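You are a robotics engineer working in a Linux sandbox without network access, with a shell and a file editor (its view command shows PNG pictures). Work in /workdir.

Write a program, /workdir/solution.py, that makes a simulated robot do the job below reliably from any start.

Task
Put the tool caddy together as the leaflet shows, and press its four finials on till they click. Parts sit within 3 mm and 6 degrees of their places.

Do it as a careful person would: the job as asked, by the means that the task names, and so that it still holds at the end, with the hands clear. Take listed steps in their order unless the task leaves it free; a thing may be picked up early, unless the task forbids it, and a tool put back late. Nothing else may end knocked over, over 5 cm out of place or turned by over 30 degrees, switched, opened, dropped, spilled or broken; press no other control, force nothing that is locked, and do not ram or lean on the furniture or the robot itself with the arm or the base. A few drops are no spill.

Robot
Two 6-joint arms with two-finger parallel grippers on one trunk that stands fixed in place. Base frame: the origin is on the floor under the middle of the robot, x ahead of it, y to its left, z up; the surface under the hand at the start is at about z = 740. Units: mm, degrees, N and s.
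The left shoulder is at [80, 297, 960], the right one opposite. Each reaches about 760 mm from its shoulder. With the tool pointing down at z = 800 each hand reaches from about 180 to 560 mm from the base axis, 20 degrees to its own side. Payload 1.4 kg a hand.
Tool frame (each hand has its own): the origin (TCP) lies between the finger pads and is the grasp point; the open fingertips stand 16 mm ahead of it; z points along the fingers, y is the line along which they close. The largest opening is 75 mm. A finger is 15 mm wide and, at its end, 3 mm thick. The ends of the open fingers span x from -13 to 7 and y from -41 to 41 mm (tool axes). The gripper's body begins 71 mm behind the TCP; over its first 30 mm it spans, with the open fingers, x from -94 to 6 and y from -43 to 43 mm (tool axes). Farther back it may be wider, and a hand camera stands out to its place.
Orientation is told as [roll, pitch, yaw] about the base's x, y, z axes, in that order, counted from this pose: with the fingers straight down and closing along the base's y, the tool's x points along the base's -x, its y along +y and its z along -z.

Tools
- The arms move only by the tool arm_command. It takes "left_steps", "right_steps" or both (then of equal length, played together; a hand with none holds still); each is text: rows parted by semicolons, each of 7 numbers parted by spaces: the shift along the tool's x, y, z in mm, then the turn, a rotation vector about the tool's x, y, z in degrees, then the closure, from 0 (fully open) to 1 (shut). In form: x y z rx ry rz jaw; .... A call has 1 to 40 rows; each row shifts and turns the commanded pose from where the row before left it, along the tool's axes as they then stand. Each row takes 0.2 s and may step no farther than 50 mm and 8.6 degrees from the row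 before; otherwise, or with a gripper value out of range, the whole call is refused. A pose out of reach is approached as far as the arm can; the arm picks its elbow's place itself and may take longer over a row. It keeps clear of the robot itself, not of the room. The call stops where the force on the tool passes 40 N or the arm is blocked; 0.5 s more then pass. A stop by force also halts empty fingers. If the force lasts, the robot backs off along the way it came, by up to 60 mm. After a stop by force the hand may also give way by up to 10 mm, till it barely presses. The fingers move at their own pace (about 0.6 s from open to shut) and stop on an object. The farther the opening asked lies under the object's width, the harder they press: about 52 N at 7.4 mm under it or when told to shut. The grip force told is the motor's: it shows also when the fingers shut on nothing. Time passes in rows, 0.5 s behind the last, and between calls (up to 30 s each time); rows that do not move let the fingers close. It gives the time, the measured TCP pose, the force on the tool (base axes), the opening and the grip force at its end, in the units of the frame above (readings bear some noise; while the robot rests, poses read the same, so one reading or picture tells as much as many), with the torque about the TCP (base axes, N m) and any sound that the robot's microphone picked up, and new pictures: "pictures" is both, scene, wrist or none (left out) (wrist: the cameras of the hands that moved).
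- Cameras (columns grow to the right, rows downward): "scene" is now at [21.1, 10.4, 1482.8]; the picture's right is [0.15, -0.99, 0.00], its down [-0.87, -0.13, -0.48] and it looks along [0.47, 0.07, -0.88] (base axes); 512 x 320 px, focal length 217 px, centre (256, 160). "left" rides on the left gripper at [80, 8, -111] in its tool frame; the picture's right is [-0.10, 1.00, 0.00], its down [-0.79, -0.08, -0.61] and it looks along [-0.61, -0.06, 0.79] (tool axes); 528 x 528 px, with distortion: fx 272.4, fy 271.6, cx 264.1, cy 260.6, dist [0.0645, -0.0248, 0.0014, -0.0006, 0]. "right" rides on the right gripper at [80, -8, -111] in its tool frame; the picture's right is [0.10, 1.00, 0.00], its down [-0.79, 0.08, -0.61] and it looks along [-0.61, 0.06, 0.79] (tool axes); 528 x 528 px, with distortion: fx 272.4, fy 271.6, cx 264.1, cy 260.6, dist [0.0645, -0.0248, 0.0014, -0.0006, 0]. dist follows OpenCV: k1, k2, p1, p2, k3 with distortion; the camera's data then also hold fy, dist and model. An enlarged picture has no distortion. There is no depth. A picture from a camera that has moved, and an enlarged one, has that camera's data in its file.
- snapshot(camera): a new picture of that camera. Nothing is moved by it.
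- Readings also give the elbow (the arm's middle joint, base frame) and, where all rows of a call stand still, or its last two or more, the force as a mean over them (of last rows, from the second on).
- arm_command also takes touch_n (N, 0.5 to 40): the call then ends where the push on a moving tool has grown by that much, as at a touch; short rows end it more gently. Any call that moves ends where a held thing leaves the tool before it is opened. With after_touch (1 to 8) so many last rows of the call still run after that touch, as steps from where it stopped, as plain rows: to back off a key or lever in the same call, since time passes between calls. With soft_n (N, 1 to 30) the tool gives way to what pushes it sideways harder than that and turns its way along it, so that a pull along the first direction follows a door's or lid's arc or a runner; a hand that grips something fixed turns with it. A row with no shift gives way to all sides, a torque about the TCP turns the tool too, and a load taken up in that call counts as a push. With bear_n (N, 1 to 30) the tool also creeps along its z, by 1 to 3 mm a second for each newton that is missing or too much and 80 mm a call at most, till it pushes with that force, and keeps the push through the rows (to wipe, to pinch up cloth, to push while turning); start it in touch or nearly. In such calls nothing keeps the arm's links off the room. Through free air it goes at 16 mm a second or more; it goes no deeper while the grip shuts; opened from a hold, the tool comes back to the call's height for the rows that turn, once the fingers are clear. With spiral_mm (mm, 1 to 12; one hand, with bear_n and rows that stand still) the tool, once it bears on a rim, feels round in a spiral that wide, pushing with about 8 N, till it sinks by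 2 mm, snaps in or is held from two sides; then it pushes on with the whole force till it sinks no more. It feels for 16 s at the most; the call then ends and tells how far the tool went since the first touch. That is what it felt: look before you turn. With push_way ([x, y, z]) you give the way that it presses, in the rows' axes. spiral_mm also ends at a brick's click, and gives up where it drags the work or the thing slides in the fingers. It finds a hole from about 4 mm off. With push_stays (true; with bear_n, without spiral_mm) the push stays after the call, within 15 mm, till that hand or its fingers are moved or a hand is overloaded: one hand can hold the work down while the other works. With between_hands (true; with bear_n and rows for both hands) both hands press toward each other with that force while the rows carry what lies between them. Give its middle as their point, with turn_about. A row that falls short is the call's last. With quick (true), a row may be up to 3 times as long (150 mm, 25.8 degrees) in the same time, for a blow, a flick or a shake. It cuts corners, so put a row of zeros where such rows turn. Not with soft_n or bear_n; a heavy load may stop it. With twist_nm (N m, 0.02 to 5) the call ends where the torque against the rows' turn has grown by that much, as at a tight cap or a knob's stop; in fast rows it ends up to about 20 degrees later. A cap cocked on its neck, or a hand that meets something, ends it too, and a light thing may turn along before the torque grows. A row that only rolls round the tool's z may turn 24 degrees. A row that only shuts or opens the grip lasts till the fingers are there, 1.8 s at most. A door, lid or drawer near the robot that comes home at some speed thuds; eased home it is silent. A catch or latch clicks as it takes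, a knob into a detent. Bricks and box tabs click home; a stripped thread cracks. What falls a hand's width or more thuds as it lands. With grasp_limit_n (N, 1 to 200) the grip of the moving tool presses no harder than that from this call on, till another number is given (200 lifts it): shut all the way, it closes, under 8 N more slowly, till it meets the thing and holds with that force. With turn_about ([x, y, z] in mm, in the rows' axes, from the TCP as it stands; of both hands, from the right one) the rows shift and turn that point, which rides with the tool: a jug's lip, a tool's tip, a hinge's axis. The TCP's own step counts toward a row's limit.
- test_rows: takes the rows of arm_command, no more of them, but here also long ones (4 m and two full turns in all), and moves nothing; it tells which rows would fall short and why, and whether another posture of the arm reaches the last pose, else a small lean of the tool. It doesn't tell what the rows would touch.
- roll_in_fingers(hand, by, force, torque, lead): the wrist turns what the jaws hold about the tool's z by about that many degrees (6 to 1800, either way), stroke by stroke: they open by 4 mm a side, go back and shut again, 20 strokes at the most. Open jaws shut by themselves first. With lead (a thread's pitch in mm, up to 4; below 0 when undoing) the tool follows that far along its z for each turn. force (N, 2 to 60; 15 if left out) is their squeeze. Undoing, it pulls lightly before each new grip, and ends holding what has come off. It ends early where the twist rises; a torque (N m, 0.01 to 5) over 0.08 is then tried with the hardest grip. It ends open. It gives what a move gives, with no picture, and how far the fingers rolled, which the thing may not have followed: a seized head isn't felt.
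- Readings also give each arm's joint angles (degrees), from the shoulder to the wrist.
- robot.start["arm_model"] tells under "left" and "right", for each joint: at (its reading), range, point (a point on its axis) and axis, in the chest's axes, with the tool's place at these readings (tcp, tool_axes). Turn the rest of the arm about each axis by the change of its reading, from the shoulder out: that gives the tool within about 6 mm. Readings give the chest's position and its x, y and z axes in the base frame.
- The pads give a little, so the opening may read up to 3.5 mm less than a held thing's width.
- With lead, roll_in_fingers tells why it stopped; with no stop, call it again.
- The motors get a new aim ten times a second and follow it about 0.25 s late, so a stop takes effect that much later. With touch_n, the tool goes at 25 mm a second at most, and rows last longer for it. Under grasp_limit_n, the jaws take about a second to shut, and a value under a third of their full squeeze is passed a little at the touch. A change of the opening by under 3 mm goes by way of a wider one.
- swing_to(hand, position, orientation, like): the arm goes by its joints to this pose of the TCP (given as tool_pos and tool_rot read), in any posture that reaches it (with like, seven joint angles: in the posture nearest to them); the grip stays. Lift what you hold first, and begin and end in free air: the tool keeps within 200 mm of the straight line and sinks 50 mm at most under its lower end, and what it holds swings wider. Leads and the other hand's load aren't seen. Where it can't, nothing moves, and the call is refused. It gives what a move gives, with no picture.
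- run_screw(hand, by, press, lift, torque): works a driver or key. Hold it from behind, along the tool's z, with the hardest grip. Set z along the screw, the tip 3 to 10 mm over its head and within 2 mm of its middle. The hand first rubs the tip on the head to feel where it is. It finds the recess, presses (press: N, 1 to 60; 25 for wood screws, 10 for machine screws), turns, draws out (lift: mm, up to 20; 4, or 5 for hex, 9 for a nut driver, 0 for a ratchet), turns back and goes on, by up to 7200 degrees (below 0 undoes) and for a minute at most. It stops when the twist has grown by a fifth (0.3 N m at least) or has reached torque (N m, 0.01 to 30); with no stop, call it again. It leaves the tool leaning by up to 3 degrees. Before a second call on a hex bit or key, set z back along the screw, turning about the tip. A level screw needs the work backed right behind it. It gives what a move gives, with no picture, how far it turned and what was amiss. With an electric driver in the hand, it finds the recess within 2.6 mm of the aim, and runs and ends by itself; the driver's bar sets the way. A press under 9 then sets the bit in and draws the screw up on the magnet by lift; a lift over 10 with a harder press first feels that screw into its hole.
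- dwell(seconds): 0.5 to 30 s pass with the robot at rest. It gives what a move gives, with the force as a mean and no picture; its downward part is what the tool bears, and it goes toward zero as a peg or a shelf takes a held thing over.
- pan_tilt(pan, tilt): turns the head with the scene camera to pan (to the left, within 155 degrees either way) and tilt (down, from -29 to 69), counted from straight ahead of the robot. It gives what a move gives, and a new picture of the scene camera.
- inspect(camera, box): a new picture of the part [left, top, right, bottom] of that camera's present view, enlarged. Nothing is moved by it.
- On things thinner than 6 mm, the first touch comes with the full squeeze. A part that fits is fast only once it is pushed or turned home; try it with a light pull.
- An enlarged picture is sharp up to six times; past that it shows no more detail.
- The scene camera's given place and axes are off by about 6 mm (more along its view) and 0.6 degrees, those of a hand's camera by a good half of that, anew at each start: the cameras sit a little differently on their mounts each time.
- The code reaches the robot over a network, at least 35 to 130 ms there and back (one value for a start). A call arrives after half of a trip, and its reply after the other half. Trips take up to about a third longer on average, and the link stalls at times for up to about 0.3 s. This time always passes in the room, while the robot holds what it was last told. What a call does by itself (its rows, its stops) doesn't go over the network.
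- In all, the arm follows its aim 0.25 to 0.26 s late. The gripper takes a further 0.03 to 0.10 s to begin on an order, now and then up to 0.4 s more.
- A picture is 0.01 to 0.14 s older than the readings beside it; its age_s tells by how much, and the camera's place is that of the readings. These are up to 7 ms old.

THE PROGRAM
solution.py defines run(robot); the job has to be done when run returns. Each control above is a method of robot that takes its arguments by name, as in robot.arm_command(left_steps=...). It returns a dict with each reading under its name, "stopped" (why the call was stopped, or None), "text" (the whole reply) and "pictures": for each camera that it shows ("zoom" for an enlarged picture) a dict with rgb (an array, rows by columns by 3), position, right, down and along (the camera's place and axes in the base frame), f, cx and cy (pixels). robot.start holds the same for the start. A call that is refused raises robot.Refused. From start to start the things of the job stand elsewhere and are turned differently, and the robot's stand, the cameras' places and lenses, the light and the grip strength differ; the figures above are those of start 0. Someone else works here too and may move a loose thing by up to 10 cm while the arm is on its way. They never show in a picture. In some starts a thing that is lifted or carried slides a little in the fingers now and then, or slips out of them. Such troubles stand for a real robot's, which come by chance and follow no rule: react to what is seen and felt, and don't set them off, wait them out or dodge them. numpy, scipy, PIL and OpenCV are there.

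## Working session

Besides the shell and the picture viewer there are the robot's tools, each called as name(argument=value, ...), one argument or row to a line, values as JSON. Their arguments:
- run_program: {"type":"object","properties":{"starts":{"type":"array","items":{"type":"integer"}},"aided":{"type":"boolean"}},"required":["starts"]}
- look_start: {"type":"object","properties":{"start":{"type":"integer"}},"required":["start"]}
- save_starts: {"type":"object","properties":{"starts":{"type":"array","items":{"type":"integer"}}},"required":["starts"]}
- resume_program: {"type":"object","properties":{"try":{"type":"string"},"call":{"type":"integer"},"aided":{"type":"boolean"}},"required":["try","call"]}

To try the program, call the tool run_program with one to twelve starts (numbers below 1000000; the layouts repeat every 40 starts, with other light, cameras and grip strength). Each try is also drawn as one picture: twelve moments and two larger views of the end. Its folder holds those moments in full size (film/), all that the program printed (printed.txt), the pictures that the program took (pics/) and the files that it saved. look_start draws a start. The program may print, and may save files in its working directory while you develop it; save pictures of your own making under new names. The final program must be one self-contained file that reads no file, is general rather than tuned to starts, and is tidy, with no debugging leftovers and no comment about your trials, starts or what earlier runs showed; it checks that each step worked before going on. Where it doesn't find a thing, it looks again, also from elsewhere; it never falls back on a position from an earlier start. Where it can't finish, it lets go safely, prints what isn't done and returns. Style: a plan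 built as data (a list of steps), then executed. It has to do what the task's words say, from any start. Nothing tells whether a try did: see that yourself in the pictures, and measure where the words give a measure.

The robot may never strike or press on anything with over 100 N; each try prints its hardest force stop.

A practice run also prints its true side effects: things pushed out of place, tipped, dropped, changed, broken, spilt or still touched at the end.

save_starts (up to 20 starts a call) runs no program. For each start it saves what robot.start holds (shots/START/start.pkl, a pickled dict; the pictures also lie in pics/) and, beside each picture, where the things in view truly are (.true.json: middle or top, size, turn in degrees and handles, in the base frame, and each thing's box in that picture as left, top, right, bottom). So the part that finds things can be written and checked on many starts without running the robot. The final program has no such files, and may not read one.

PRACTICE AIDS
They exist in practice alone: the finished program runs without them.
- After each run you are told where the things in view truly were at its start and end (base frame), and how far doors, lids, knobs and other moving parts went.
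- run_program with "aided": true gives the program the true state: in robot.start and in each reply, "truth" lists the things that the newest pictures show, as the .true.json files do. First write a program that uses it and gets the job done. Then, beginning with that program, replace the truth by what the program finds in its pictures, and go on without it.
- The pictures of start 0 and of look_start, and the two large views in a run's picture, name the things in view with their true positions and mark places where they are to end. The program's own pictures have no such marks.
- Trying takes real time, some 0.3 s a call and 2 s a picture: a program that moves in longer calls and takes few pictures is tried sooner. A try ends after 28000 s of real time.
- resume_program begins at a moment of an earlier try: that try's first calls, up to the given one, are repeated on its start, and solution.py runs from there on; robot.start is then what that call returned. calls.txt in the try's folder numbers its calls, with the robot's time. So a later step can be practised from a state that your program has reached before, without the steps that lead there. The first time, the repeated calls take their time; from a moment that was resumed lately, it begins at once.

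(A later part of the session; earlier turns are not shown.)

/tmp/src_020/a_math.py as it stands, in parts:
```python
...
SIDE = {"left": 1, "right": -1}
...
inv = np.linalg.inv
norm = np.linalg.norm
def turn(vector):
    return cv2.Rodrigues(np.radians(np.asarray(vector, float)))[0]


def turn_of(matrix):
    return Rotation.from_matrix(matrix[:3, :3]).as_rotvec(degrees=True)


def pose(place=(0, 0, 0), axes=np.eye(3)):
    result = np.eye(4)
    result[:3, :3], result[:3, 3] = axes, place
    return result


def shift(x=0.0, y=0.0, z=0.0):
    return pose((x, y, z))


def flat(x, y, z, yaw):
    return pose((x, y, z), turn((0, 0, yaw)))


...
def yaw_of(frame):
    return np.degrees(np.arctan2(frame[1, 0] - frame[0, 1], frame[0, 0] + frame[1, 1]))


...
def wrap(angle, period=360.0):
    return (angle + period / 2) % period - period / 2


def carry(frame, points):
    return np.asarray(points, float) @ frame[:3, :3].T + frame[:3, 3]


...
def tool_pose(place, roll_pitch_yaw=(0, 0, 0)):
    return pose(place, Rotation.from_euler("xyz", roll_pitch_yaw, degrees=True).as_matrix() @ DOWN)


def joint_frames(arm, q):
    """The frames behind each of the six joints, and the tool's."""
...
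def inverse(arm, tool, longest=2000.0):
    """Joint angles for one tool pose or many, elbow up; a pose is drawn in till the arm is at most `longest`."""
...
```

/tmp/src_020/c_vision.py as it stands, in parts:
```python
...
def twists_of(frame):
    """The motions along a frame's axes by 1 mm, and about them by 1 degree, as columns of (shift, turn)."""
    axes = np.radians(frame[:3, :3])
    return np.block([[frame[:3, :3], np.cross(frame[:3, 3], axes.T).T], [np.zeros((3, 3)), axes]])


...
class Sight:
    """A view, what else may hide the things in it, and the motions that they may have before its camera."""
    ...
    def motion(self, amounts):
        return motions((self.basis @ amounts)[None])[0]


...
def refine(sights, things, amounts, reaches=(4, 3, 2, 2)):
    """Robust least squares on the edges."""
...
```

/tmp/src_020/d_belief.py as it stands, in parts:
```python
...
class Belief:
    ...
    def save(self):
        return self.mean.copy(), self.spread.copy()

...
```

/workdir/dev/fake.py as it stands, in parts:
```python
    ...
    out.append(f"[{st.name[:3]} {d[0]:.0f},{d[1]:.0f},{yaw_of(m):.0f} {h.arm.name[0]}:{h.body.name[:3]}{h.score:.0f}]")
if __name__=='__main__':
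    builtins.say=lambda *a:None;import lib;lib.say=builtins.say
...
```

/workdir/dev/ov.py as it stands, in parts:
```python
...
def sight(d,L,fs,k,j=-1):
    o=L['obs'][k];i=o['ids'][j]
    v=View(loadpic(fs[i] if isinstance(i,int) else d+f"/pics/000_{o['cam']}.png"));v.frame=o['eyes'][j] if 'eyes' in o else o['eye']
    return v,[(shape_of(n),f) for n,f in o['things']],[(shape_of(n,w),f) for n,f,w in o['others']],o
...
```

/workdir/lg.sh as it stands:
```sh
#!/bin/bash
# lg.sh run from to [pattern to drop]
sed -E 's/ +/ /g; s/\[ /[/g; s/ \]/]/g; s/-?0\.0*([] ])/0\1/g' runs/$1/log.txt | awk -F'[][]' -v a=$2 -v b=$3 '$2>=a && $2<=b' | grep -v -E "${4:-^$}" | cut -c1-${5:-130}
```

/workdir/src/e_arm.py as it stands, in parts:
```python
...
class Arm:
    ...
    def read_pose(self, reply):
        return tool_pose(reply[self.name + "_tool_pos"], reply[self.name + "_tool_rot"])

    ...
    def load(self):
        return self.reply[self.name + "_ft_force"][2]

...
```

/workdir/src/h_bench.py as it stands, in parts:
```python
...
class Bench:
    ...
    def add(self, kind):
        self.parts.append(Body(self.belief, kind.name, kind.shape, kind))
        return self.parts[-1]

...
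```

View /workdir/pics/m.png

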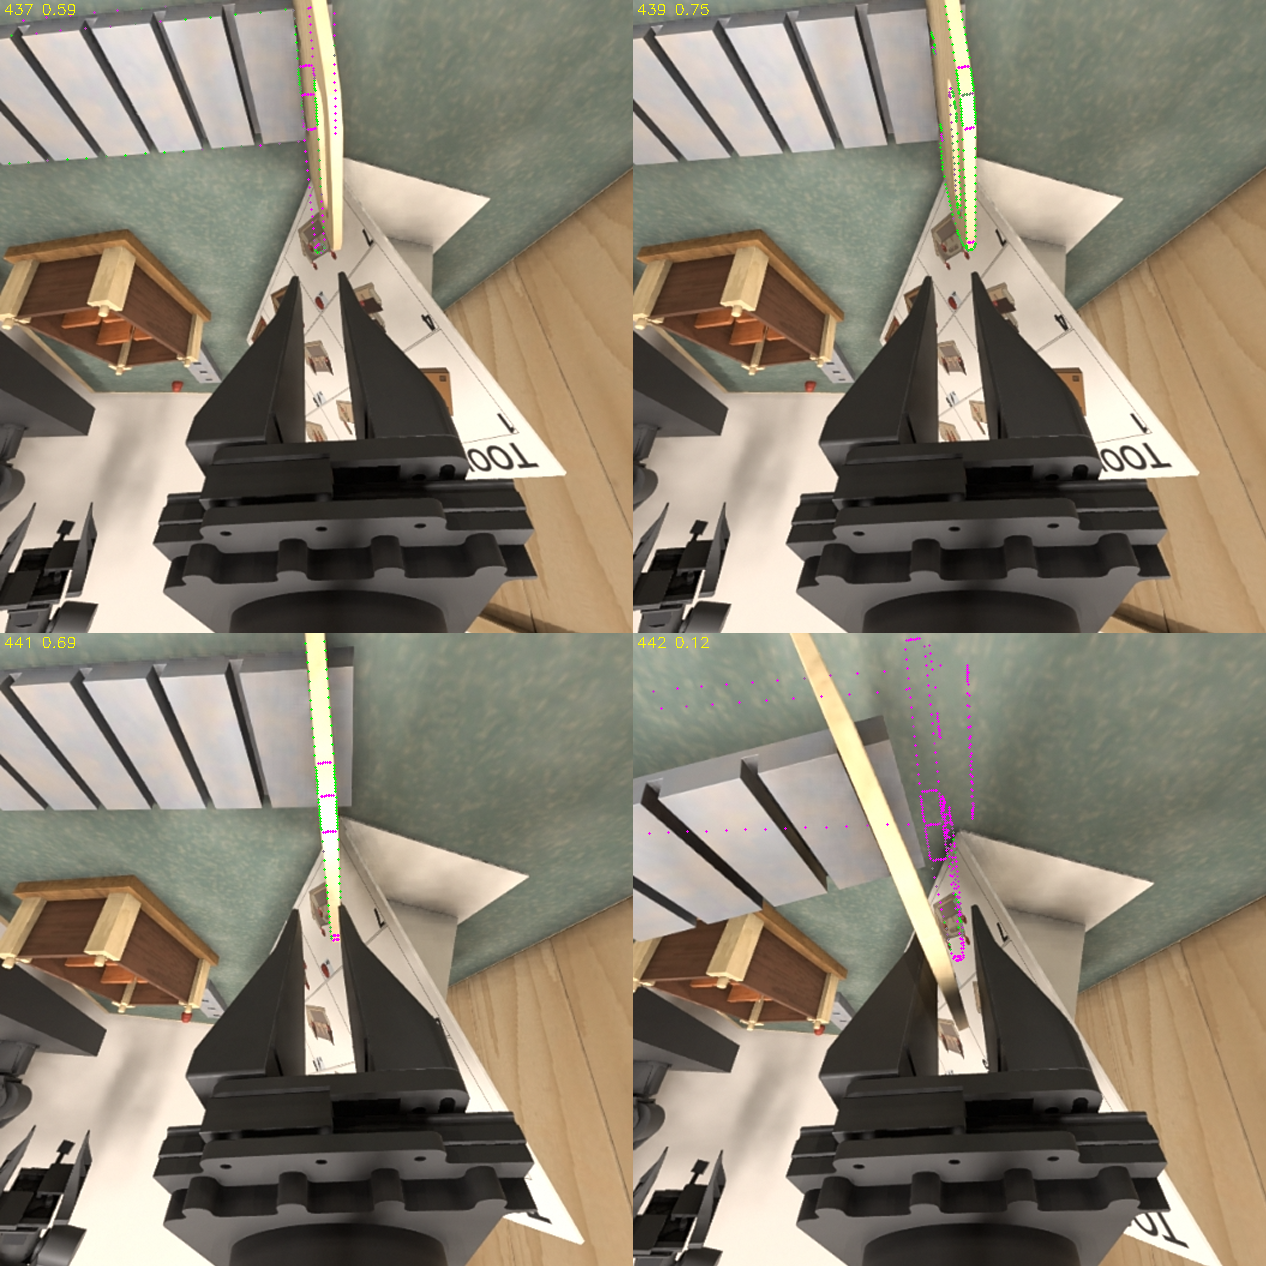

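```bash
cd /workdir; for s in 41 44 50 51 47; do echo "== $s"; grep -E "TROUBLE|STOPPED" runs/024_start$s/log.txt | cut -c1-150; done; n=$(grep TROUBLE runs/024_start44/log.txt | head -1 | tr -d '[' | cut -d']' -f1); ./lg.sh 024_start44 0 12 'obs' 100;  ./lg.sh 024_start44 $((n-8)) $((n+22)) 'File|\^|^ |push ' 140
```

```text
== 41
[71] TROUBLE the post rack is not where it was
[87] TROUBLE the post rack is not where it was
[740] TROUBLE the base is not where it was
== 44
[487] TROUBLE the finial is not where it was
== 50
[244] TROUBLE the post does not go in
== 51
[509] STOPPED stopped in row 6 (right hand): the force on the tool passed its limit at 40 N (the readings are from after the stop); the commanded pose
[552] STOPPED stopped in row 6 (right hand): the arm was blocked; the commanded pose is now the measured one
== 47
[737] STOPPED stopped in row 1 (right hand): the arm was blocked; the commanded pose is now the measured one
[10] base [516.74 2.81 756.] 16.53
[10] panel rack [476.65 307. 760] -83.81
[10] post rack [438.13 -244.25 760] -73.07
[10] finial [274.52 -454.18 740] 0.0
[10] finial [547.67 -311.96 740] 0.0
[10] finial [323.63 -334.71 740] 0.0
[10] finial [295.08 -63.54 740] 0.0
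[10] slide? base now [3.99 -14.43 -14.48 -14.45 -16.55] best [10 10 10 10 10] -8.18 16.45
[10] SLIDE base [516.74 2.81] -> [396.74 62.81] 30 left base 9.13
[479] obs278 l base s=0.51 [-0.5 -0.2 1.1] [-0.2 -0.1 0] 0.6s
[479] obs279 l base s=0.51 [-0.4 -0.4 1.1] [-0.3 -0.1 0] 1.1s
[480] obs280 r base s=0.65 [0.2 -0.5 0] [0 0 0] 0.9s
[480] obs281 l+r handle board s=0.55 [-0.8 0.5 -0.3] [0 -0.2 -0.6] 0.8s
[480] obs282 l+r handle board s=0.55 [-0.9 0.6 -0.4] [0 -0.1 -0.6] 1.0s
[480] slack [-0.81 0.55 -0.32 -0.03 -0.17 -0.54]
[480] JOB finial 12.44 right [323.63 -334.71 740] [-2.08 0 18.8] lean 10 [-83. 53. 70]
[484] obs283 r finial s=0.85 [-14.6 -11.5 0.2] [0 0 0] 0.4s
[487] obs284 r finial s=0.10 [0 0 0] [0 0 0] 0.3s
[487] obs285 r finial s=0.14 [0 0 0] [0 0 0] 0.4s
[487] TROUBLE the finial is not where it was
[498] obs286 h base s=0.75 [0.9 -0.2 0] [0 0 -2.] 1.0s
[499] obs287 h panel rack s=0.90 [1.3 -0.8 0.1] [0 0 -0.7] 0.5s
[500] obs288 h post rack s=0.72 [-1. -1.3 -0.1] [0 0 1.7] 0.4s
[500] base [390.77 53.04 756.] 46.03
[500] panel rack [421.9 288.68 760] -84.68
[500] post rack [425.93 -256.79 760] -74.34
[500] finial [274.52 -454.18 740] 0.0
[500] finial [547.67 -311.96 740] 0.0
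[500] finial [295.08 -63.54 740] 0.0
[500] finial [363.8 -278.21 740] 0.0
[500] JOB finial 12.45 right [363.8 -278.21 740] [-2.08 0 18.8] lean 10 [-83. 53. 70]
[503] obs289 r finial s=0.82 [0.4 -0.9 0.2] [0 0 0] 0.4s
[506] obs290 r finial s=0.82 [-0.3 -1. -0.1] [0 0 0] 0.2s
[506] pre-grasp [-0.75 0.13 -1.89]
[507] down [-0.08 0.35 -0.03] [0.3 0.24 0.22]
[509] opening 22.9
```

```bash
cd /workdir; for n in $(grep TROUBLE runs/024_start41/log.txt | tr -d '[' | cut -d']' -f1); do ./lg.sh 024_start41 $((n-5)) $((n+15)) 'File|\^|^ |push |finial \[' 140; echo; done;  n=$(grep STOPPED runs/024_start51/log.txt | head -1 | tr -d '[' | cut -d']' -f1); ./lg.sh 024_start51 $((n-8)) $((n+8)) 'File|\^|^ |push ' 140
```

```text
[67] obs19 l base s=0.88 [0.3 2.2 -0.4] [-0.2 0 0.1] 0.4s
[67] slid [-1.12 0.33 0] 0.25
[67] JOB post 12.62 right [499.51 -192.82 760] [-1. 0 60] lean 15.0 [83. -53. 0]
[71] obs20 r post rack s=0.27 [0 0 0] [0 0 0] 1.2s
[71] obs21 r post rack s=0.41 [0 0 0] [0 0 0] 1.0s
[71] obs22 r post rack s=0.36 [0 0 0] [0 0 0] 0.3s
[71] obs23 r post rack s=0.28 [0 0 0] [0 0 0] 0.3s
[71] TROUBLE the post rack is not where it was
[82] obs24 h base s=0.94 [0.5 -1.3 -0.1] [0 0 -0.9] 0.5s
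[83] obs25 h panel rack s=0.80 [-0.3 -0.4 -0.1] [0 0 -0.2] 0.9s
[84] obs26 h post rack s=0.86 [1.3 -0.7 0] [0 0 -0.8] 0.9s
[84] base [362.42 103.82 756.] -28.9
[84] panel rack [494.56 372.95 760] -96.17
[84] post rack [497.26 -163.65 760] -84.82
[84] JOB post 12.62 right [499.88 -192.53 760] [-1. 0 60] lean 15.0 [83. -53. 0]

[82] obs24 h base s=0.94 [0.5 -1.3 -0.1] [0 0 -0.9] 0.5s
[83] obs25 h panel rack s=0.80 [-0.3 -0.4 -0.1] [0 0 -0.2] 0.9s
[84] obs26 h post rack s=0.86 [1.3 -0.7 0] [0 0 -0.8] 0.9s
[84] base [362.42 103.82 756.] -28.9
[84] panel rack [494.56 372.95 760] -96.17
[84] post rack [497.26 -163.65 760] -84.82
[84] JOB post 12.62 right [499.88 -192.53 760] [-1. 0 60] lean 15.0 [83. -53. 0]
[87] obs27 r post rack s=0.27 [0 0 0] [0 0 0] 1.2s
[87] obs28 r post rack s=0.43 [0 0 0] [0 0 0] 1.4s
[87] obs29 r post rack s=0.44 [0 0 0] [0 0 0] 0.4s
[87] obs30 r post rack s=0.27 [0 0 0] [0 0 0] 0.3s
[87] TROUBLE the post rack is not where it was
[98] obs31 h base s=0.94 [0.5 -1.1 0] [0 0 -0.9] 0.4s
[99] obs32 h panel rack s=0.80 [-0.6 -0.5 0] [0 0 -0.2] 0.5s
[100] obs33 h post rack s=0.86 [1.1 -0.3 0] [0 0 -0.8] 0.9s
[100] base [362.48 103.95 756.] -28.88
[100] panel rack [494.54 373.13 760] -96.15
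[100] post rack [497.41 -163.49 760] -84.8
[100] JOB post 12.61 right [500.04 -192.37 760] [-1. 0 60] lean 15.0 [83. -53. 0]

[735] settled (0, 0) [3.97 -1.78 21.71]
[737] settled (0, 0) [0.51 0.77 12.7]
[739] obs406 r base s=0.27 [0 0 0] [0 0 0] 1.7s
[739] obs407 r base s=0.26 [0 0 0] [0 0 0] 1.6s
[739] obs408 r base s=0 [0 0 0] [0 0 0] 0.0s
[739] obs409 r base s=0 [0 0 0] [0 0 0] 0.0s
[740] obs410 l base s=0 [0 0 0] [0 0 0] 0.1s
[740] TROUBLE the base is not where it was
[750] obs411 h base s=0.69 [-1.9 -0.9 0.1] [0 0 -2.3] 1.0s
[751] obs412 h panel rack s=0.91 [0.5 -1.8 0.1] [0 0 -1.6] 0.3s
[752] obs413 h post rack s=0.74 [-1.7 -1.6 0] [0 0 -1.] 0.3s
[752] base [365.62 92.65 756.] -30.29
[752] panel rack [428.18 367.18 760] -97.61
[752] post rack [493.33 -178.45 760] -85.0
[755] obs414 r finial s=0.83 [0 0 0] [0 0 0] 0.2s
[755] obs415 r finial s=0.83 [0 0 0] [0 0 0] 0.2s

[501] obs302 l base s=0.43 [0.2 0.1 -0.2] [0 -0.1 -0.2] 0.9s
[501] obs303 r+l finial s=0.58 [-0.1 -0.1 0.1] [-0.1 0.2 0] 0.7s
[501] obs304 r+l finial s=0.68 [-1. -0.3 1.2] [-0.2 0.7 0] 1.7s
[501] obs305 r+l post s=0.75 [0 0 0] [0 0 0] 0.7s
[501] feet 2 [-0.32 3.13 18.62] held [0.77 -0.04 -1.56 -0.24 1.01 -0.03]
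[503] settled (0, 0) [0.95 -0.23 18.13]
[505] obs306 r base s=0.65 [0.8 0.7 0.2] [0.1 -0.1 0] 2.0s
[506] obs307 l base s=0.43 [0.1 0 0.1] [0 0 0] 1.1s
[506] obs308 r+l finial s=0.67 [-0.2 0 0.2] [-0.1 0.2 0] 0.8s
[506] obs309 r+l finial s=0.67 [-0.1 0 0] [-0.2 0.5 0] 1.8s
[506] obs310 r+l post s=0.79 [0 0 -0.1] [0 0 0] 0.8s
[506] feet 2 [0.24 1.84 18.81] held [0.65 -0.04 -1.38 -0.32 1.24 -0.03]
[507] lower -7.0 [0.82 -1.73 10.34] 13.5
[508] pushed [-0.94 -0.43 9.71] 24.4
[509] STOPPED stopped in row 6 (right hand): the force on the tool passed its limit at 40 N (the readings are from after the stop); the comm
[510] eased [-3.28 -1.62 1.56]
[515] JOB finial 11.71 right [522.07 -97.17 740] [-2.08 0 18.8] lean 10 [-83. 53. 70]
[517] obs311 r finial s=0.86 [12.8 -18.3 -0.7] [-0.1 0.1 -0.1] 0.6s
```

```bash
cd /workdir; ls runs | tr '\n' ' ' | cut -c1-1500; echo; ls shots/2 shots/2/pics; python - <<'E'
import json
t=json.load(open('/workdir/shots/2/pics/000_scene.true.json'))
print(type(t)); 
for x in (t if isinstance(t,list) else t['things'])[:30]: print({k:v for k,v in x.items() if k!='box'} if x['name'] in('caddy base','post rack','panel rack') else x['name'],end='; ')
E
```

```text
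002_start1 003_start5 004_start5 005_start0 005_start18 005_start7 005_start9 006_start5 007_start0 007_start5 008_start0 008_start5 009_start0 010_start0 011_start19 011_start7 012_start19 012_start7 013_start18 013_start19 013_start7 014_start3 015_start0 015_start1 015_start2 015_start3 015_start4 015_start5 015_start6 015_start7 015_start8 015_start9 016_start0 016_start18 017_start18 018_start0 018_start3 019_start0 019_start18 019_start19 019_start3 020_start0 020_start15 020_start18 020_start19 020_start2 020_start3 020_start6 020_start8 021_start17 022_start4 023_start4 024_start41 024_start42 024_start43 024_start44 024_start45 024_start47 024_start48 024_start49 024_start50 024_start51 024_start58 024_start59 

shots/2:
pics
start.pkl

shots/2/pics:
000_left.json
000_left.png
000_left.true.json
000_right.json
000_right.png
000_right.true.json
000_scene.json
000_scene.png
000_scene.true.json
<class 'dict'>
{'name': 'caddy base', 'centre': [432.0, 107.0, 748.0], 'size': [204.0, 144.0, 16.0], 'yaw': 14.0, 'tilt': 0, 'foot_top_z': [740.0, 756.0]}; grooved post; grooved post; grooved post; cross divider; short panel; long panel; cross divider; short panel; long panel; handle board; turned finial; turned finial; turned finial; {'name': 'panel rack', 'centre': [465.0, 381.0, 750.0], 'size': [80.0, 290.0, 20.0], 'yaw': -104.0, 'tilt': 0, 'foot_top_z': [740.0, 760.0]}; {'name': 'post rack', 'centre': [555.0, -124.0, 750.0], 'size': [220.0, 52.0, 20.0], 'yaw': -107.0, 'tilt': 0, 'foot_top_z': [740.0, 760.0]}; 
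```

```bash
cd /workdir; mkdir -p cal; cat > dev/ext.py <<'E'
# ext.py run : camera poses relative to the stands, with covariances
from ov import *
import re
for run in sys.argv[1:]:
    d,L,fs=load(run);out=[];seen=set()
    stop=min([int(l[1:l.index(']')]) for l in L['lines'] if 'TROUBLE the base' in l or 'TROUBLE the panel rack is not' in l]+[9999])
    slides=[(int(l[1:l.index(']')]),re.search(r'SLIDE (base|post rack|panel rack)',l)[1]) for l in L['lines'] if 'SLIDE' in l]
    slid=[int(l[1:l.index(']')]) for l in L['lines'] if '] slid ' in l]
    for k in range(len(L['obs'])-1,-1,-1):
        o=L['obs'][k];name=o['things'][0][0];arm=o['cam']
        if arm in SIDE and name in('base','post rack','panel rack') and o['score']>.55 and o['n']<stop and isinstance(o['ids'][0],int) and o['ids'][0] not in seen:
            seen.add(o['ids'][0])
            v,th,oth,o=sight(d,L,fs,k,0)
            if v.dist is None: continue
            calls=[c[2] for c in L['calls'][:o['n']] if arm+'_tool_pos' in c[2]]
            qs=np.array([inverse(arm,tool_pose(r[arm+'_tool_pos'],r[arm+'_tool_rot'])) for r in calls[-40:]])
            way=np.zeros(6)
            for j in range(6):
                dq=qs[-1,j]-qs[::-1,j];i=np.flatnonzero(np.abs(dq)>.3)
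                way[j]=np.sign(dq[i[0]]) if len(i) else 0
            S=th[0][1];sc=np.array([8,8,8,2,2,2.]);s=Sight(v,oth,twists_of(S)*sc)
            f=refine([s],th,np.zeros(6),(2,2,2))
            if f.spread is None: continue
            seg=sum(1 for n,w in slides if w==name and any(n<m<=o['n'] for m in slid))
            out.append(dict(k=k,arm=arm,name=name,seg=seg,q=qs[-1],way=way,rel=inv(s.motion(f.amounts)@S)@v.frame,cov=f.spread*np.outer(sc,sc),S=S,score=f.score,held=any(n not in SIDE and w is None and F[2,3]>790 and norm((F-v.frame)[:3,3])<260 for n,F,w in o['others'])))
    fing={o['cam']:inv(o['things'][0][1])@o['eyes'][0] for o in L['obs'][:2]}
    pickle.dump((out[::-1],fing),open(f'/workdir/cal/{run}.pkl','wb'));print(run,len(out),flush=True)
E
export OMP_NUM_THREADS=1; (python dev/ext.py 024_start{41,42,43,44,45,47} 020_start{0,15,18,19} > /tmp/e1.log 2>&1 &) ; python dev/ext.py 024_start{48,49,50,51,59} 020_start{2,3,6,8} 021_start17; sleep 20; cat /tmp/e1.log
```

```text
024_start48 133
024_start49 76
024_start50 151
024_start51 103
024_start59 116
020_start2 10
020_start3 88
020_start6 83
Still running in the background as job /tmp/bash_jobs.1000/0657164c912c (pid 7725).
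```

```bash
cd /workdir; cat > dev/cal.py <<'E'
from lib import *
def feats(arm,q,way):
    """returns list of (name, joint, value)"""
    r=np.radians;F=joint_frames(arm,q);s=SIDE[arm]
    axes=[-s*F[0][:3,2],F[1][:3,1],F[2][:3,1],F[3][:3,1],s*F[4][:3,0],s*F[5][:3,2]]
    T=F[-1];out=[]
    tq=lambda j,p:np.cross(p-F[j][:3,3],(0,0,-1.))@axes[j]/100
    hand=carry(T,COM);fore=carry(F[2],(150,0,40));upper=carry(F[1],(0,0,150))
    tau=np.array([0,1.4*tq(1,hand)+1.0*tq(1,fore)+1.0*tq(1,upper),1.4*tq(2,hand)+1.0*tq(2,fore),1.4*tq(3,hand),1.4*tq(4,hand),1.4*tq(5,hand)])
    for j in range(1,6): out.append((f'tau{j+1}',j,tau[j]))
    if 'way' in USE:
        for j in range(6): out.append((f'way{j+1}',j,way[j]))
    if 'sign' in USE:
        for j in range(3,6): out.append((f'sign{j+1}',j,np.tanh(tau[j]/.1)))
    if 'gain' in USE:
        for j in range(6): out.append((f'gain{j+1}',j,(q[j]-(0,30,90,50,90,0)[j])/57))
    if 'sin' in USE:
        for j in range(6): out+=[(f'sin{j+1}',j,np.sin(r(q[j]-(0,30,90,50,90,0)[j]))),(f'cos{j+1}',j,np.cos(r(q[j]-(0,30,90,50,90,0)[j]))-1)]
    return out
COM=np.array((-35,0,-130.))
def log6(M): return np.r_[M[:3,3],turn_of(M)]
def small(x): return pose(x[:3],turn(x[3:]))
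def fit(run,prior_f,mean_f={},play=.12,geo=0,verbose=False):
    obs,fing=pickle.load(open(f'/workdir/cal/{run}.pkl','rb'))
    lay=int(run.split('start')[1])%40;truth={t['name'].replace('caddy ',''):t for t in json.load(open(f'/workdir/shots/{lay}/pics/000_scene.true.json'))['things']}
    names=[n for n,_,_ in feats('left',np.zeros(6),np.zeros(6))];nf=len(names)
    idx={};pri=[];x=[]
    def add(key,sd,m=0): idx[key]=len(pri)+np.arange(len(sd));pri.extend(sd);x.extend(np.zeros(len(sd))+m)
    for a in SIDE:
        add((a,'o'),[3]*6);add((a,'m'),[1.5,1.5,1.5,.2,.2,.2]);add((a,'f'),[prior_f.get(n,prior_f.get(n[:-1])) for n in names],np.array([mean_f.get(n,0) for n in names]))
        if geo: add((a,'g'),[geo*3]*3+[geo*.3]*2)
    S0={}
    for o in obs:
        key=(o['name'],o['seg'])
        if key not in S0:
            S0[key]=o['S']
            if o['seg']==0 and o['name'].replace('caddy ','') in truth:
                t=truth[o['name']];y=yaw_of(o['S']);S0[key]=flat(*t['centre'][:2],o['S'][2,3],y+wrap(t['yaw']-y,180));add(key,[.6,.6,.4])
            else: add(key,[30,30,5])
    x=np.array(x,float);x0=x.copy();pri=np.array(pri,float)
    for o in obs:
        o['F']=np.zeros((6,nf))
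        for i,(n,j,v) in enumerate(feats(o['arm'],o['q'],o['way'])): o['F'][j,i]=v
    for it in range(5):
        H=np.diag(pri**-2);g=-(x-x0)/pri**2;R=[];cost=0
        for o in obs:
            a=o['arm'];key=(o['name'],o['seg']);sx=x[idx[key]];S=S0[key]@flat(sx[0],sx[1],0,sx[2])
            q=o['q']+x[idx[a,'o']]+o['F']@x[idx[a,'f']];G=small(np.r_[x[idx[a,'g']],0]) if geo else np.eye(4);sh=shift(60,300*SIDE[a],960);G=sh@G@inv(sh)
            fr=[G@f for f in joint_frames(a,q)];C=fr[-1]@fing[a]@small(x[idx[a,'m']])
            res=log6(o['rel']@inv(inv(S)@C))   # in the stand's frame
            Si=inv(S);tw=lambda f:twists_of(Si@f)*np.r_[1,1,1,[57.2958]*3][:,None] if 0 else twists_of(Si@f)*np.array([1,1,1,57.2958,57.2958,57.2958])[:,None]
            s=SIDE[a];Jq=np.array([-s*tw(fr[0])[:,5],tw(fr[1])[:,4],tw(fr[2])[:,4],tw(fr[3])[:,4],s*tw(fr[4])[:,3],s*tw(fr[5])[:,5]]).T
            J=np.zeros((6,len(x)));J[:,idx[a,'o']]=Jq;J[:,idx[a,'f']]=Jq@o['F'];J[:,idx[a,'m']]=tw(C);J[:,idx[key]]=-np.eye(6)[:,[0,1,5]]
            if geo: J[:,idx[a,'g']]=tw(sh)[:,:5]
            cov=4*o['cov']+Jq@Jq.T*play**2+np.diag([.5,.5,.1,.03,.03,.2])**2
            W=inv(cov);m=res@W@res;w=1/(1+m/18) if it else 1
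            H+=w*J.T@W@J;g+=w*J.T@W@res;cost+=18*np.log(1+m/18)
            R.append(np.r_[m,res,np.linalg.solve(Jq.T@inv(cov-Jq@Jq.T*play**2)@Jq+np.eye(6),Jq.T@inv(cov-Jq@Jq.T*play**2)@res)])
        x+=np.linalg.solve(H,g)
    cost+=(((x-x0)/pri)**2).sum()
    return dict(x=x,idx=idx,names=names,R=np.array(R),obs=obs,cost=cost,ev=cost+np.linalg.slogdet(H*np.outer(pri,pri))[1],sd=np.sqrt(np.diag(inv(H))))
RUNS=[f.split('/')[-1][:-4] for f in sorted(glob.glob('/workdir/cal/*.pkl'))]
if __name__=='__main__':
    USE=sys.argv[1].split(',');geo=float(sys.argv[2]);A=[];tot=0;n=0
    for run in RUNS:
        r=fit(run,dict(tau=.6,way=.3,sign=.5,gain=1.5,sin=1.5,cos=1.5),geo=geo);tot+=r['ev'];n+=len(r['obs'])
        for a in SIDE:
            c=sum(o['arm']==a for o in r['obs'])
            if c>25:
                A.append(np.r_[r['x'][r['idx'][a,'o']],r['x'][r['idx'][a,'f']],r['x'][r['idx'][a,'g']] if geo else []])
                if len(sys.argv)>3: print(run[-2:],a[0],c,'%.1f'%np.median(r['R'][:,0]),A[-1].round(1))
    A=np.array(A);print(USE,geo,'evidence %.0f per obs %.2f'%(tot,tot/n))
    print('  '.join(f'{k}:{m:.2f}±{s:.2f}' for k,m,s in zip([f'o{j+1}' for j in range(6)]+r['names']+['gx','gy','gz','ga','gb'],A.mean(0),A.std(0))))
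E
cat /tmp/e1.log; ls cal | wc -l
```

```text
024_start41 105
024_start42 12
024_start43 97
024_start44 93
024_start45 90
024_start47 130
020_start0 79
020_start15 94
020_start18 71
020_start19 74
20
```

```bash
cd /workdir; export OMP_NUM_THREADS=1; time (python dev/cal.py tau 0 v & python dev/cal.py tau,way 0 > /tmp/c2; wait; cat /tmp/c2)
```

```text
t0 l 52 2.9 [ 1.9 -1.4 -0.3 -3.2  2.1 -0.9  0.1  0.2  0.   0.3  0. ]
t0 r 27 2.9 [-1.3 -0.5 -0.5  1.8  0.9  5.6  0.1  0.1  0.  -1.  -0. ]
15 l 57 3.4 [ 2.4 -1.1 -1.1 -2.4 -1.1  0.4  0.1  0.1  0.9 -0.5 -0. ]
15 r 37 3.4 [-1.5 -0.1 -1.4  3.7  4.  -0.3  0.   0.3  0.2 -1.1  0. ]
18 l 40 3.0 [ 0.4  0.2 -0.8  1.1  3.1 -0.1  0.   0.1  0.1 -2.  -0. ]
18 r 31 3.0 [ 0.5 -1.5  0.9 -1.9  0.6  2.1  0.1  0.1 -0.4 -1.2 -0. ]
19 l 39 4.5 [-0.9  0.4 -1.9  2.4  0.9 -1.3  0.   0.3  0.5 -0.4 -0.1]
19 r 35 4.5 [ 1.7 -0.8 -0.9 -1.8  1.8 -2.2  0.1  0.3 -0.5 -2.5  0. ]
t3 l 54 5.0 [ 1.  -1.4 -0.9 -2.3  0.8 -1.2  0.1  0.4  0.3 -0.5  0. ]
t3 r 34 5.0 [-0.6 -0.   0.1  0.9  0.  -2.5  0.  -0.1  0.1 -0.9  0. ]
t6 l 46 3.3 [-1.7 -0.3 -0.3  0.8 -1.   2.2  0.   0.1  0.3 -0.4 -0. ]
t6 r 37 3.3 [ 0.2 -0.9  0.7 -2.1 -1.   1.4  0.1  0.1  0.  -1.7 -0. ]
t8 l 54 5.1 [-0.2  0.4 -3.   4.2  2.   0.1  0.   0.5  0.2 -0.9 -0. ]
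t8 r 35 5.1 [ 0.3 -0.2  0.3  1.6 -0.2 -2.4  0.   0.  -0.  -1.6 -0. ]
41 l 62 4.4 [ 3.7 -0.8 -0.1 -3.8  1.4 -1.   0.   0.1 -0.2 -1.3  0. ]
41 r 43 4.4 [-3.9  0.  -4.2  4.6  0.1 -1.6  0.   0.9 -0.3 -1.3  0. ]
43 l 59 3.4 [ 1.3 -0.9 -0.7 -2.2  0.7 -0.9  0.   0.3  0.5 -0.5  0.1]
43 r 38 3.4 [-0.9 -0.3  0.4  0.7  0.2 -2.4  0.  -0.   0.1 -1.1  0. ]
44 l 57 2.2 [ 0.2 -0.1 -1.   0.2 -1.2  6.   0.   0.2  0.9 -0.8 -0.1]
44 r 36 2.2 [-0.9 -0.1 -3.   2.3  1.7 -2.4  0.   0.7 -0.5 -2.   0. ]
45 l 61 3.0 [ 0.9 -0.7  0.3 -0.6  1.7  1.2  0.   0.1  0.3 -1.2  0. ]
45 r 29 3.0 [-0.8 -0.7  0.1  1.8  0.9  1.6  0.1  0.1  0.1 -1.3 -0. ]
47 l 81 5.6 [ 1.6 -0.9  0.3 -2.9  2.7 -1.1  0.1  0.1  0.7 -4.2 -0.1]
47 r 49 5.6 [-1.3 -0.1  0.3  0.5  0.1  1.6  0.  -0.1  0.4 -1.  -0.1]
48 l 70 4.2 [-0.   0.1 -3.7  4.2  2.2  0.3  0.   0.6  0.1 -1.4 -0.1]
48 r 63 4.2 [ 0.2 -0.3 -0.2  1.6 -0.1 -2.5  0.   0.1 -0.1 -1.5 -0. ]
49 l 52 2.0 [-1.1 -0.6 -1.8 -0.4 -0.7  0.2  0.1  0.3  0.2 -1.1  0. ]
50 l 62 1.7 [-0.5  0.2 -0.8  1.4  1.5 -0.8  0.   0.1  0.2 -2.  -0.1]
50 r 89 1.7 [ 1.3 -0.7  0.8 -1.8  1.  -0.6  0.1 -0.1  0.1 -0.8  0. ]
51 l 56 8.4 [ 0.2 -2.8  1.8 -5.7 -3.7 -0.7  0.2 -0.   0.7  0.3  0. ]
51 r 47 8.4 [-0.6 -0.9  0.7 -1.4  1.  -0.7  0.1 -0.   0.1 -2.4 -0.1]
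59 l 52 3.6 [-0.8  0.8 -1.4  2.5  0.9 -1.4 -0.   0.2  0.  -0.1 -0. ]
59 r 64 3.6 [ 1.3 -1.1  0.2 -1.6  2.2 -2.   0.1  0.1 -0.  -2.8  0. ]
['tau'] 0.0 evidence 14084 per obs 8.31
o1:0.05±1.41  o2:-0.52±0.68  o3:-0.63±1.33  o4:0.06±2.50  o5:0.77±1.46  o6:-0.20±2.04  tau2:0.05±0.04  tau3:0.19±0.23  tau4:0.15±0.34  tau5:-1.24±0.88  tau6:-0.01±0.04
['tau', 'way'] 0.0 evidence 14198 per obs 8.38
o1:0.12±1.41  o2:-0.46±0.69  o3:-0.47±1.32  o4:0.06±2.51  o5:0.77±1.46  o6:-0.19±2.04  tau2:0.05±0.04  tau3:0.14±0.22  tau4:0.19±0.33  tau5:-1.26±0.89  tau6:-0.01±0.04  way1:-0.12±0.05  way2:-0.05±0.03  way3:-0.03±0.04  way4:-0.04±0.03  way5:-0.05±0.05  way6:-0.04±0.03
real	0m30.690s
user	0m56.376s
sys	0m0.276s
```

```bash
cd /workdir; export OMP_NUM_THREADS=1; (python dev/cal.py tau,gain 0; python dev/cal.py tau,sign 0 ) & (python dev/cal.py tau,sin 0;  python dev/cal.py tau 1) > /tmp/c2; wait; cat /tmp/c2
```

```text
['tau', 'gain'] 0.0 evidence 14238 per obs 8.41
o1:0.12±1.39  o2:-0.75±1.32  o3:-0.33±1.51  o4:-0.07±2.48  o5:0.80±1.46  o6:-0.21±2.06  tau2:0.08±0.14  tau3:0.12±0.25  tau4:0.09±0.42  tau5:-0.58±0.65  tau6:0.00±0.02  gain1:-0.15±0.26  gain2:-0.32±0.92  gain3:-0.09±0.25  gain4:-0.02±0.40  gain5:0.47±0.50  gain6:-0.05±0.16
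['tau', 'sign'] 0.0 evidence 14160 per obs 8.36
o1:0.05±1.41  o2:-0.51±0.69  o3:-0.65±1.32  o4:0.04±2.49  o5:0.78±1.46  o6:-0.20±2.05  tau2:0.05±0.04  tau3:0.19±0.22  tau4:0.06±0.37  tau5:-1.11±0.82  tau6:-0.01±0.03  sign4:0.03±0.14  sign5:-0.06±0.20  sign6:-0.04±0.19
['tau', 'sin'] 0.0 evidence 13940 per obs 8.23
o1:0.14±1.30  o2:-0.53±1.09  o3:-0.46±1.33  o4:-0.05±2.52  o5:0.84±1.43  o6:-0.20±2.04  tau2:0.06±0.13  tau3:0.16±0.21  tau4:0.11±0.42  tau5:-0.31±0.57  tau6:0.00±0.02  sin1:-0.21±0.23  cos1:-0.07±0.64  sin2:-0.18±0.93  cos2:0.36±0.77  sin3:-0.09±0.32  cos3:-0.19±0.60  sin4:-0.17±0.42  cos4:0.11±1.05  sin5:-0.29±0.53  cos5:2.28±1.23  sin6:-0.01±0.26  cos6:-0.14±0.39
['tau'] 1.0 evidence 9723 per obs 5.74
o1:-0.05±0.70  o2:0.10±0.38  o3:-0.41±0.73  o4:-0.01±2.41  o5:0.43±1.44  o6:-0.18±2.11  tau2:0.03±0.02  tau3:0.16±0.14  tau4:0.22±0.25  tau5:0.22±0.35  tau6:-0.00±0.03  gx:0.60±7.69  gy:0.86±2.89  gz:-0.64±1.14  ga:0.06±0.17  gb:-0.70±0.29
```

```bash
cd /workdir; export OMP_NUM_THREADS=1; (python dev/cal.py tau 3 v ) & (python dev/cal.py tau,way 3;  python dev/cal.py tau,gain 3) > /tmp/c2; wait; cat /tmp/c2
```

```text
t0 l 52 1.5 [  0.8  -0.3  -0.7  -2.5   2.1  -1.3   0.    0.    0.2   0.5   0.  -11.5  -1.1  -1.6  -0.   -0.1]
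t0 r 27 1.5 [-0.4 -0.1 -0.3  1.3  0.7  5.9  0.   0.2  0.2  0.1 -0.   3.9 -0.6 -0.1 -0.1 -0.6]
15 l 57 1.6 [ -0.3  -0.2  -0.4  -2.6  -1.8   0.2   0.    0.    0.8   0.9  -0.  -11.7   3.8  -0.4   0.7  -0.4]
15 r 37 1.6 [ 0.8 -0.1 -0.9  3.7  3.6 -0.2  0.   0.3  0.3  0.7  0.  14.9  5.8 -2.3 -0.2 -0.6]
18 l 40 1.4 [ 0.6  0.  -0.1  0.8  2.8 -0.1  0.   0.1  0.4 -0.1 -0.   5.3 -3.1  0.2  0.1 -0.5]
18 r 31 1.4 [-0.   0.1  0.2 -1.6  0.3  2.1  0.   0.1  0.   0.3 -0.  -3.3 -0.4  0.7 -0.1 -0.8]
19 l 39 1.8 [-0.5  0.6 -0.5  2.2  0.5 -1.5 -0.   0.1  0.3  0.7 -0.   8.  -2.9 -1.2  0.2 -0.7]
19 r 35 1.8 [ 0.6  0.3  0.5 -1.9  1.3 -2.1  0.   0.1  0.4  0.4 -0.  -2.9  1.5 -1.4  0.2 -1.5]
t3 l 54 1.7 [-0.  -0.2  0.  -2.   0.5 -1.3  0.   0.   0.4  0.9 -0.  -8.2 -1.1  0.1  0.1 -0.7]
t3 r 34 1.7 [-0.2 -0.2  0.9  0.3 -0.1 -2.8  0.1 -0.   0.4  0.4  0.   5.1  3.  -1.   0.  -0.8]
t6 l 46 1.6 [-0.8  0.  -0.3  0.8 -1.2  2.4  0.   0.2  0.3  0.7  0.   4.4  1.   0.5  0.1 -0.4]
t6 r 37 1.6 [-0.1 -0.1  0.4 -1.9 -1.3  1.7  0.   0.   0.2  0.3 -0.  -3.2 -3.8 -0.7 -0.  -0.7]
t8 l 54 2.6 [ 0.2  0.2 -1.1  4.4  1.7  0.3  0.   0.1  0.6  0.5 -0.1 14.4 -1.1 -3.6  0.1 -0.6]
t8 r 35 2.6 [ 0.1  0.2 -0.4  1.6 -0.5 -2.2  0.   0.2  0.2  0.2  0.   9.8 -1.3 -2.1  0.  -0.9]
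41 l 62 2.2 [  1.1  -0.   -0.3  -3.7   1.2  -0.9   0.    0.1  -0.    0.1   0.  -13.2   5.    0.2  -0.1  -0.6]
41 r 43 2.2 [-1.1  0.5 -1.7  4.3 -0.4 -1.1  0.   0.5 -0.1 -0.3  0.  15.6  5.  -1.5 -0.3 -0.9]
43 l 59 1.6 [-0.1  0.1 -0.9 -1.9  0.4 -1.2  0.   0.1  0.4  0.3  0.1 -8.6 -1.6 -1.   0.2 -0.4]
43 r 38 1.6 [-0.3 -0.2  0.6  0.4 -0.  -2.6  0.   0.1  0.   0.2 -0.   5.6  3.2 -1.5  0.1 -0.8]
44 l 57 1.3 [-0.5  0.5 -0.5  0.2 -1.7  6.1  0.   0.1  0.5  0.5 -0.1  2.1  6.1 -1.3  0.2 -0.8]
44 r 36 1.3 [-0.   0.4 -1.7  1.8  1.3 -2.   0.   0.6 -0.3  0.6  0.  12.3  5.4 -0.3 -0.  -1.2]
45 l 61 1.4 [ 0.2 -0.2  0.4 -0.6  1.5  1.2  0.   0.1  0.4  0.3  0.   1.  -1.8  0.7  0.  -0.6]
45 r 29 1.4 [-0.  -0.4 -0.4  1.8  0.5  1.9  0.   0.3 -0.   0.1 -0.   9.8 -0.6 -2.4  0.1 -0.8]
47 l 81 1.7 [  0.2   0.9   0.3  -3.    2.   -1.3   0.    0.    0.4   0.1   0.  -11.5  -3.4   0.7  -0.1  -1.5]
47 r 49 1.7 [-0.2  0.7 -0.5 -0.3 -0.3  2.   0.   0.2  0.   0.2 -0.1  1.3 -1.6 -0.9  0.1 -1.3]
48 l 70 2.8 [ 0.2  0.2 -2.1  4.3  1.8  0.3  0.1  0.3  0.5  0.3 -0.  14.2 -1.2 -3.1 -0.  -0.7]
48 r 63 2.8 [-0.   0.2 -0.6  1.7 -0.6 -2.4  0.   0.3 -0.1  0.4  0.  10.4  0.1 -2.3 -0.1 -0.9]
49 l 52 1.0 [-1.   0.6 -1.1  0.3 -1.4  0.2 -0.   0.   0.2  0.5  0.  -7.  -0.2 -4.1  0.6 -0.7]
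50 l 62 1.1 [-0.2  0.5 -0.4  1.3  1.1 -0.9  0.   0.1  0.3  0.1 -0.1  3.3 -2.6 -1.4  0.1 -0.8]
50 r 89 1.1 [ 0.5 -0.2 -0.2 -2.2  0.7 -0.8  0.   0.2 -0.   0.2  0.1 -4.  -0.3  0.6 -0.  -0.4]
51 l 56 2.7 [ -1.6  -0.7  -0.1  -5.6  -3.8  -1.5   0.1   0.1   0.5   1.2   0.  -21.6  -2.4   3.9   0.   -0.3]
51 r 47 2.7 [ 0.2  0.2  0.2 -1.5  0.6 -0.5  0.1  0.1  0.1 -0.3  0.1 -4.5  0.5  0.1  0.1 -1. ]
59 l 52 1.2 [-0.3  0.8 -0.9  2.4  0.5 -1.6 -0.   0.2 -0.   0.4 -0.   8.2 -2.6 -1.6  0.1 -0.7]
59 r 64 1.2 [ 0.6  0.2  0.3 -2.2  1.3 -1.9  0.   0.2 -0.3 -0.2 -0.  -2.   0.5 -0.9  0.1 -1.3]
['tau'] 3.0 evidence 9560 per obs 5.64
o1:-0.04±0.56  o2:0.13±0.36  o3:-0.37±0.67  o4:0.00±2.42  o5:0.40±1.44  o6:-0.17±2.12  tau2:0.03±0.02  tau3:0.15±0.13  tau4:0.22±0.25  tau5:0.34±0.33  tau6:-0.00±0.03  gx:1.10±9.31  gy:0.21±2.83  gz:-0.88±1.49  ga:0.06±0.18  gb:-0.76±0.31
['tau', 'way'] 3.0 evidence 9856 per obs 5.82
o1:0.04±0.57  o2:0.13±0.35  o3:-0.28±0.68  o4:0.07±2.44  o5:0.42±1.44  o6:-0.14±2.11  tau2:0.03±0.02  tau3:0.12±0.12  tau4:0.25±0.26  tau5:0.26±0.32  tau6:0.00±0.02  way1:-0.10±0.03  way2:-0.04±0.02  way3:-0.02±0.02  way4:-0.04±0.02  way5:-0.04±0.03  way6:-0.03±0.02  gx:1.00±9.24  gy:0.08±2.85  gz:-1.23±1.48  ga:0.06±0.17  gb:-0.74±0.31
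['tau', 'gain'] 3.0 evidence 10151 per obs 5.99
o1:-0.01±0.58  o2:-0.10±0.71  o3:-0.14±0.72  o4:0.18±2.43  o5:0.40±1.44  o6:-0.18±2.13  tau2:0.06±0.07  tau3:0.10±0.15  tau4:0.06±0.31  tau5:0.05±0.27  tau6:0.00±0.01  gain1:-0.07±0.11  gain2:-0.36±0.53  gain3:-0.22±0.16  gain4:-0.30±0.24  gain5:-0.23±0.26  gain6:0.01±0.07  gx:1.24±9.47  gy:0.27±3.02  gz:-1.41±1.57  ga:0.06±0.18  gb:-0.80±0.31
```

```bash
cd /workdir; export OMP_NUM_THREADS=1; cat > dev/cal2.py <<'E'
import cal; from cal import *
cal.USE=['tau']
A=[]
for run in RUNS:
    r=fit(run,dict(tau2=.02,tau3=.05,tau4=.1,tau5=.15,tau6=.01),dict(tau2=.03,tau3=.13,tau4=.25,tau5=.35),geo=5)
    for a in SIDE:
        if sum(o['arm']==a for o in r['obs'])>25:
            g=r['x'][r['idx'][a,'g']]*(1,SIDE[a],1,SIDE[a],1);A.append(np.r_[r['x'][r['idx'][a,'o']],g,r['x'][r['idx'][a,'m']],SIDE[a],int(run.split('start')[1])])
A=np.array(A);np.save('/tmp/A.npy',A)
print('mean',A.mean(0));print('sd',A.std(0))
for cols in ([3,4,5],[0,1,2,3,4,5]):
  X=np.c_[A[:,cols],np.ones(len(A))]
  for k in range(6,11):
    c=np.linalg.lstsq(X,A[:,k],rcond=None)[0];print(k,c,'res %.2f'%(A[:,k]-X@c).std())
print(np.corrcoef(A[:,:11].T).round(1))
E
python dev/cal2.py
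```

```text
mean [-0.04  0.12 -0.24  0.    0.41 -0.17  1.18 -0.78 -0.91  0.06 -0.76 -0.09 -0.65 -0.39 -0.01  0.03  0.03  0.03 31.61]
sd [ 0.54  0.31  0.47  2.46  1.43  2.12  9.59  2.72  1.62  0.16  0.33  0.65  0.62  0.49  0.13  0.18  0.16  1.   19.58]
6 [ 3.71  0.13 -0.14  1.08] res 2.83
7 [-0.26 -0.53  0.73 -0.44] res 1.89
8 [-0.51  0.01  0.06 -0.9 ] res 1.03
9 [ 0.02 -0.04  0.01  0.08] res 0.15
10 [-0.01 -0.03  0.02 -0.74] res 0.32
6 [ 4.33  0.11  5.01  4.13 -1.47 -0.07  3.11] res 1.02
7 [ 6.18  1.2  -0.84  0.03 -2.65  0.7   0.3 ] res 0.69
8 [-1.39 -0.29  1.36 -0.53  0.46  0.09 -0.76] res 0.73
9 [-0.09 -0.11 -0.14  0.01 -0.01  0.01  0.04] res 0.13
10 [-0.15 -0.8  -0.34 -0.01  0.04  0.01 -0.77] res 0.15
[[ 1.   0.   0.1  0.   0.8 -0.2  0.1 -0.  -0.1 -0.4 -0.2]
 [ 0.   1.  -0.   0.2  0.2 -0.   0.2 -0.1 -0.2 -0.2 -0.7]
 [ 0.1 -0.   1.  -0.2  0.  -0.1  0.1 -0.2  0.5 -0.5 -0.5]
 [ 0.   0.2 -0.2  1.   0.3  0.1  1.  -0.3 -0.8  0.2 -0.1]
 [ 0.8  0.2  0.   0.3  1.  -0.2  0.3 -0.4 -0.2 -0.3 -0.2]
 [-0.2 -0.  -0.1  0.1 -0.2  1.   0.1  0.6  0.   0.2  0.2]
 [ 0.1  0.2  0.1  1.   0.3  0.1  1.  -0.2 -0.7  0.1 -0.2]
 [-0.  -0.1 -0.2 -0.3 -0.4  0.6 -0.2  1.   0.   0.1  0.1]
 [-0.1 -0.2  0.5 -0.8 -0.2  0.  -0.7  0.   1.  -0.3  0.1]
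 [-0.4 -0.2 -0.5  0.2 -0.3  0.2  0.1  0.1 -0.3  1.   0.4]
 [-0.2 -0.7 -0.5 -0.1 -0.2  0.2 -0.2  0.1  0.1  0.4  1. ]]
```

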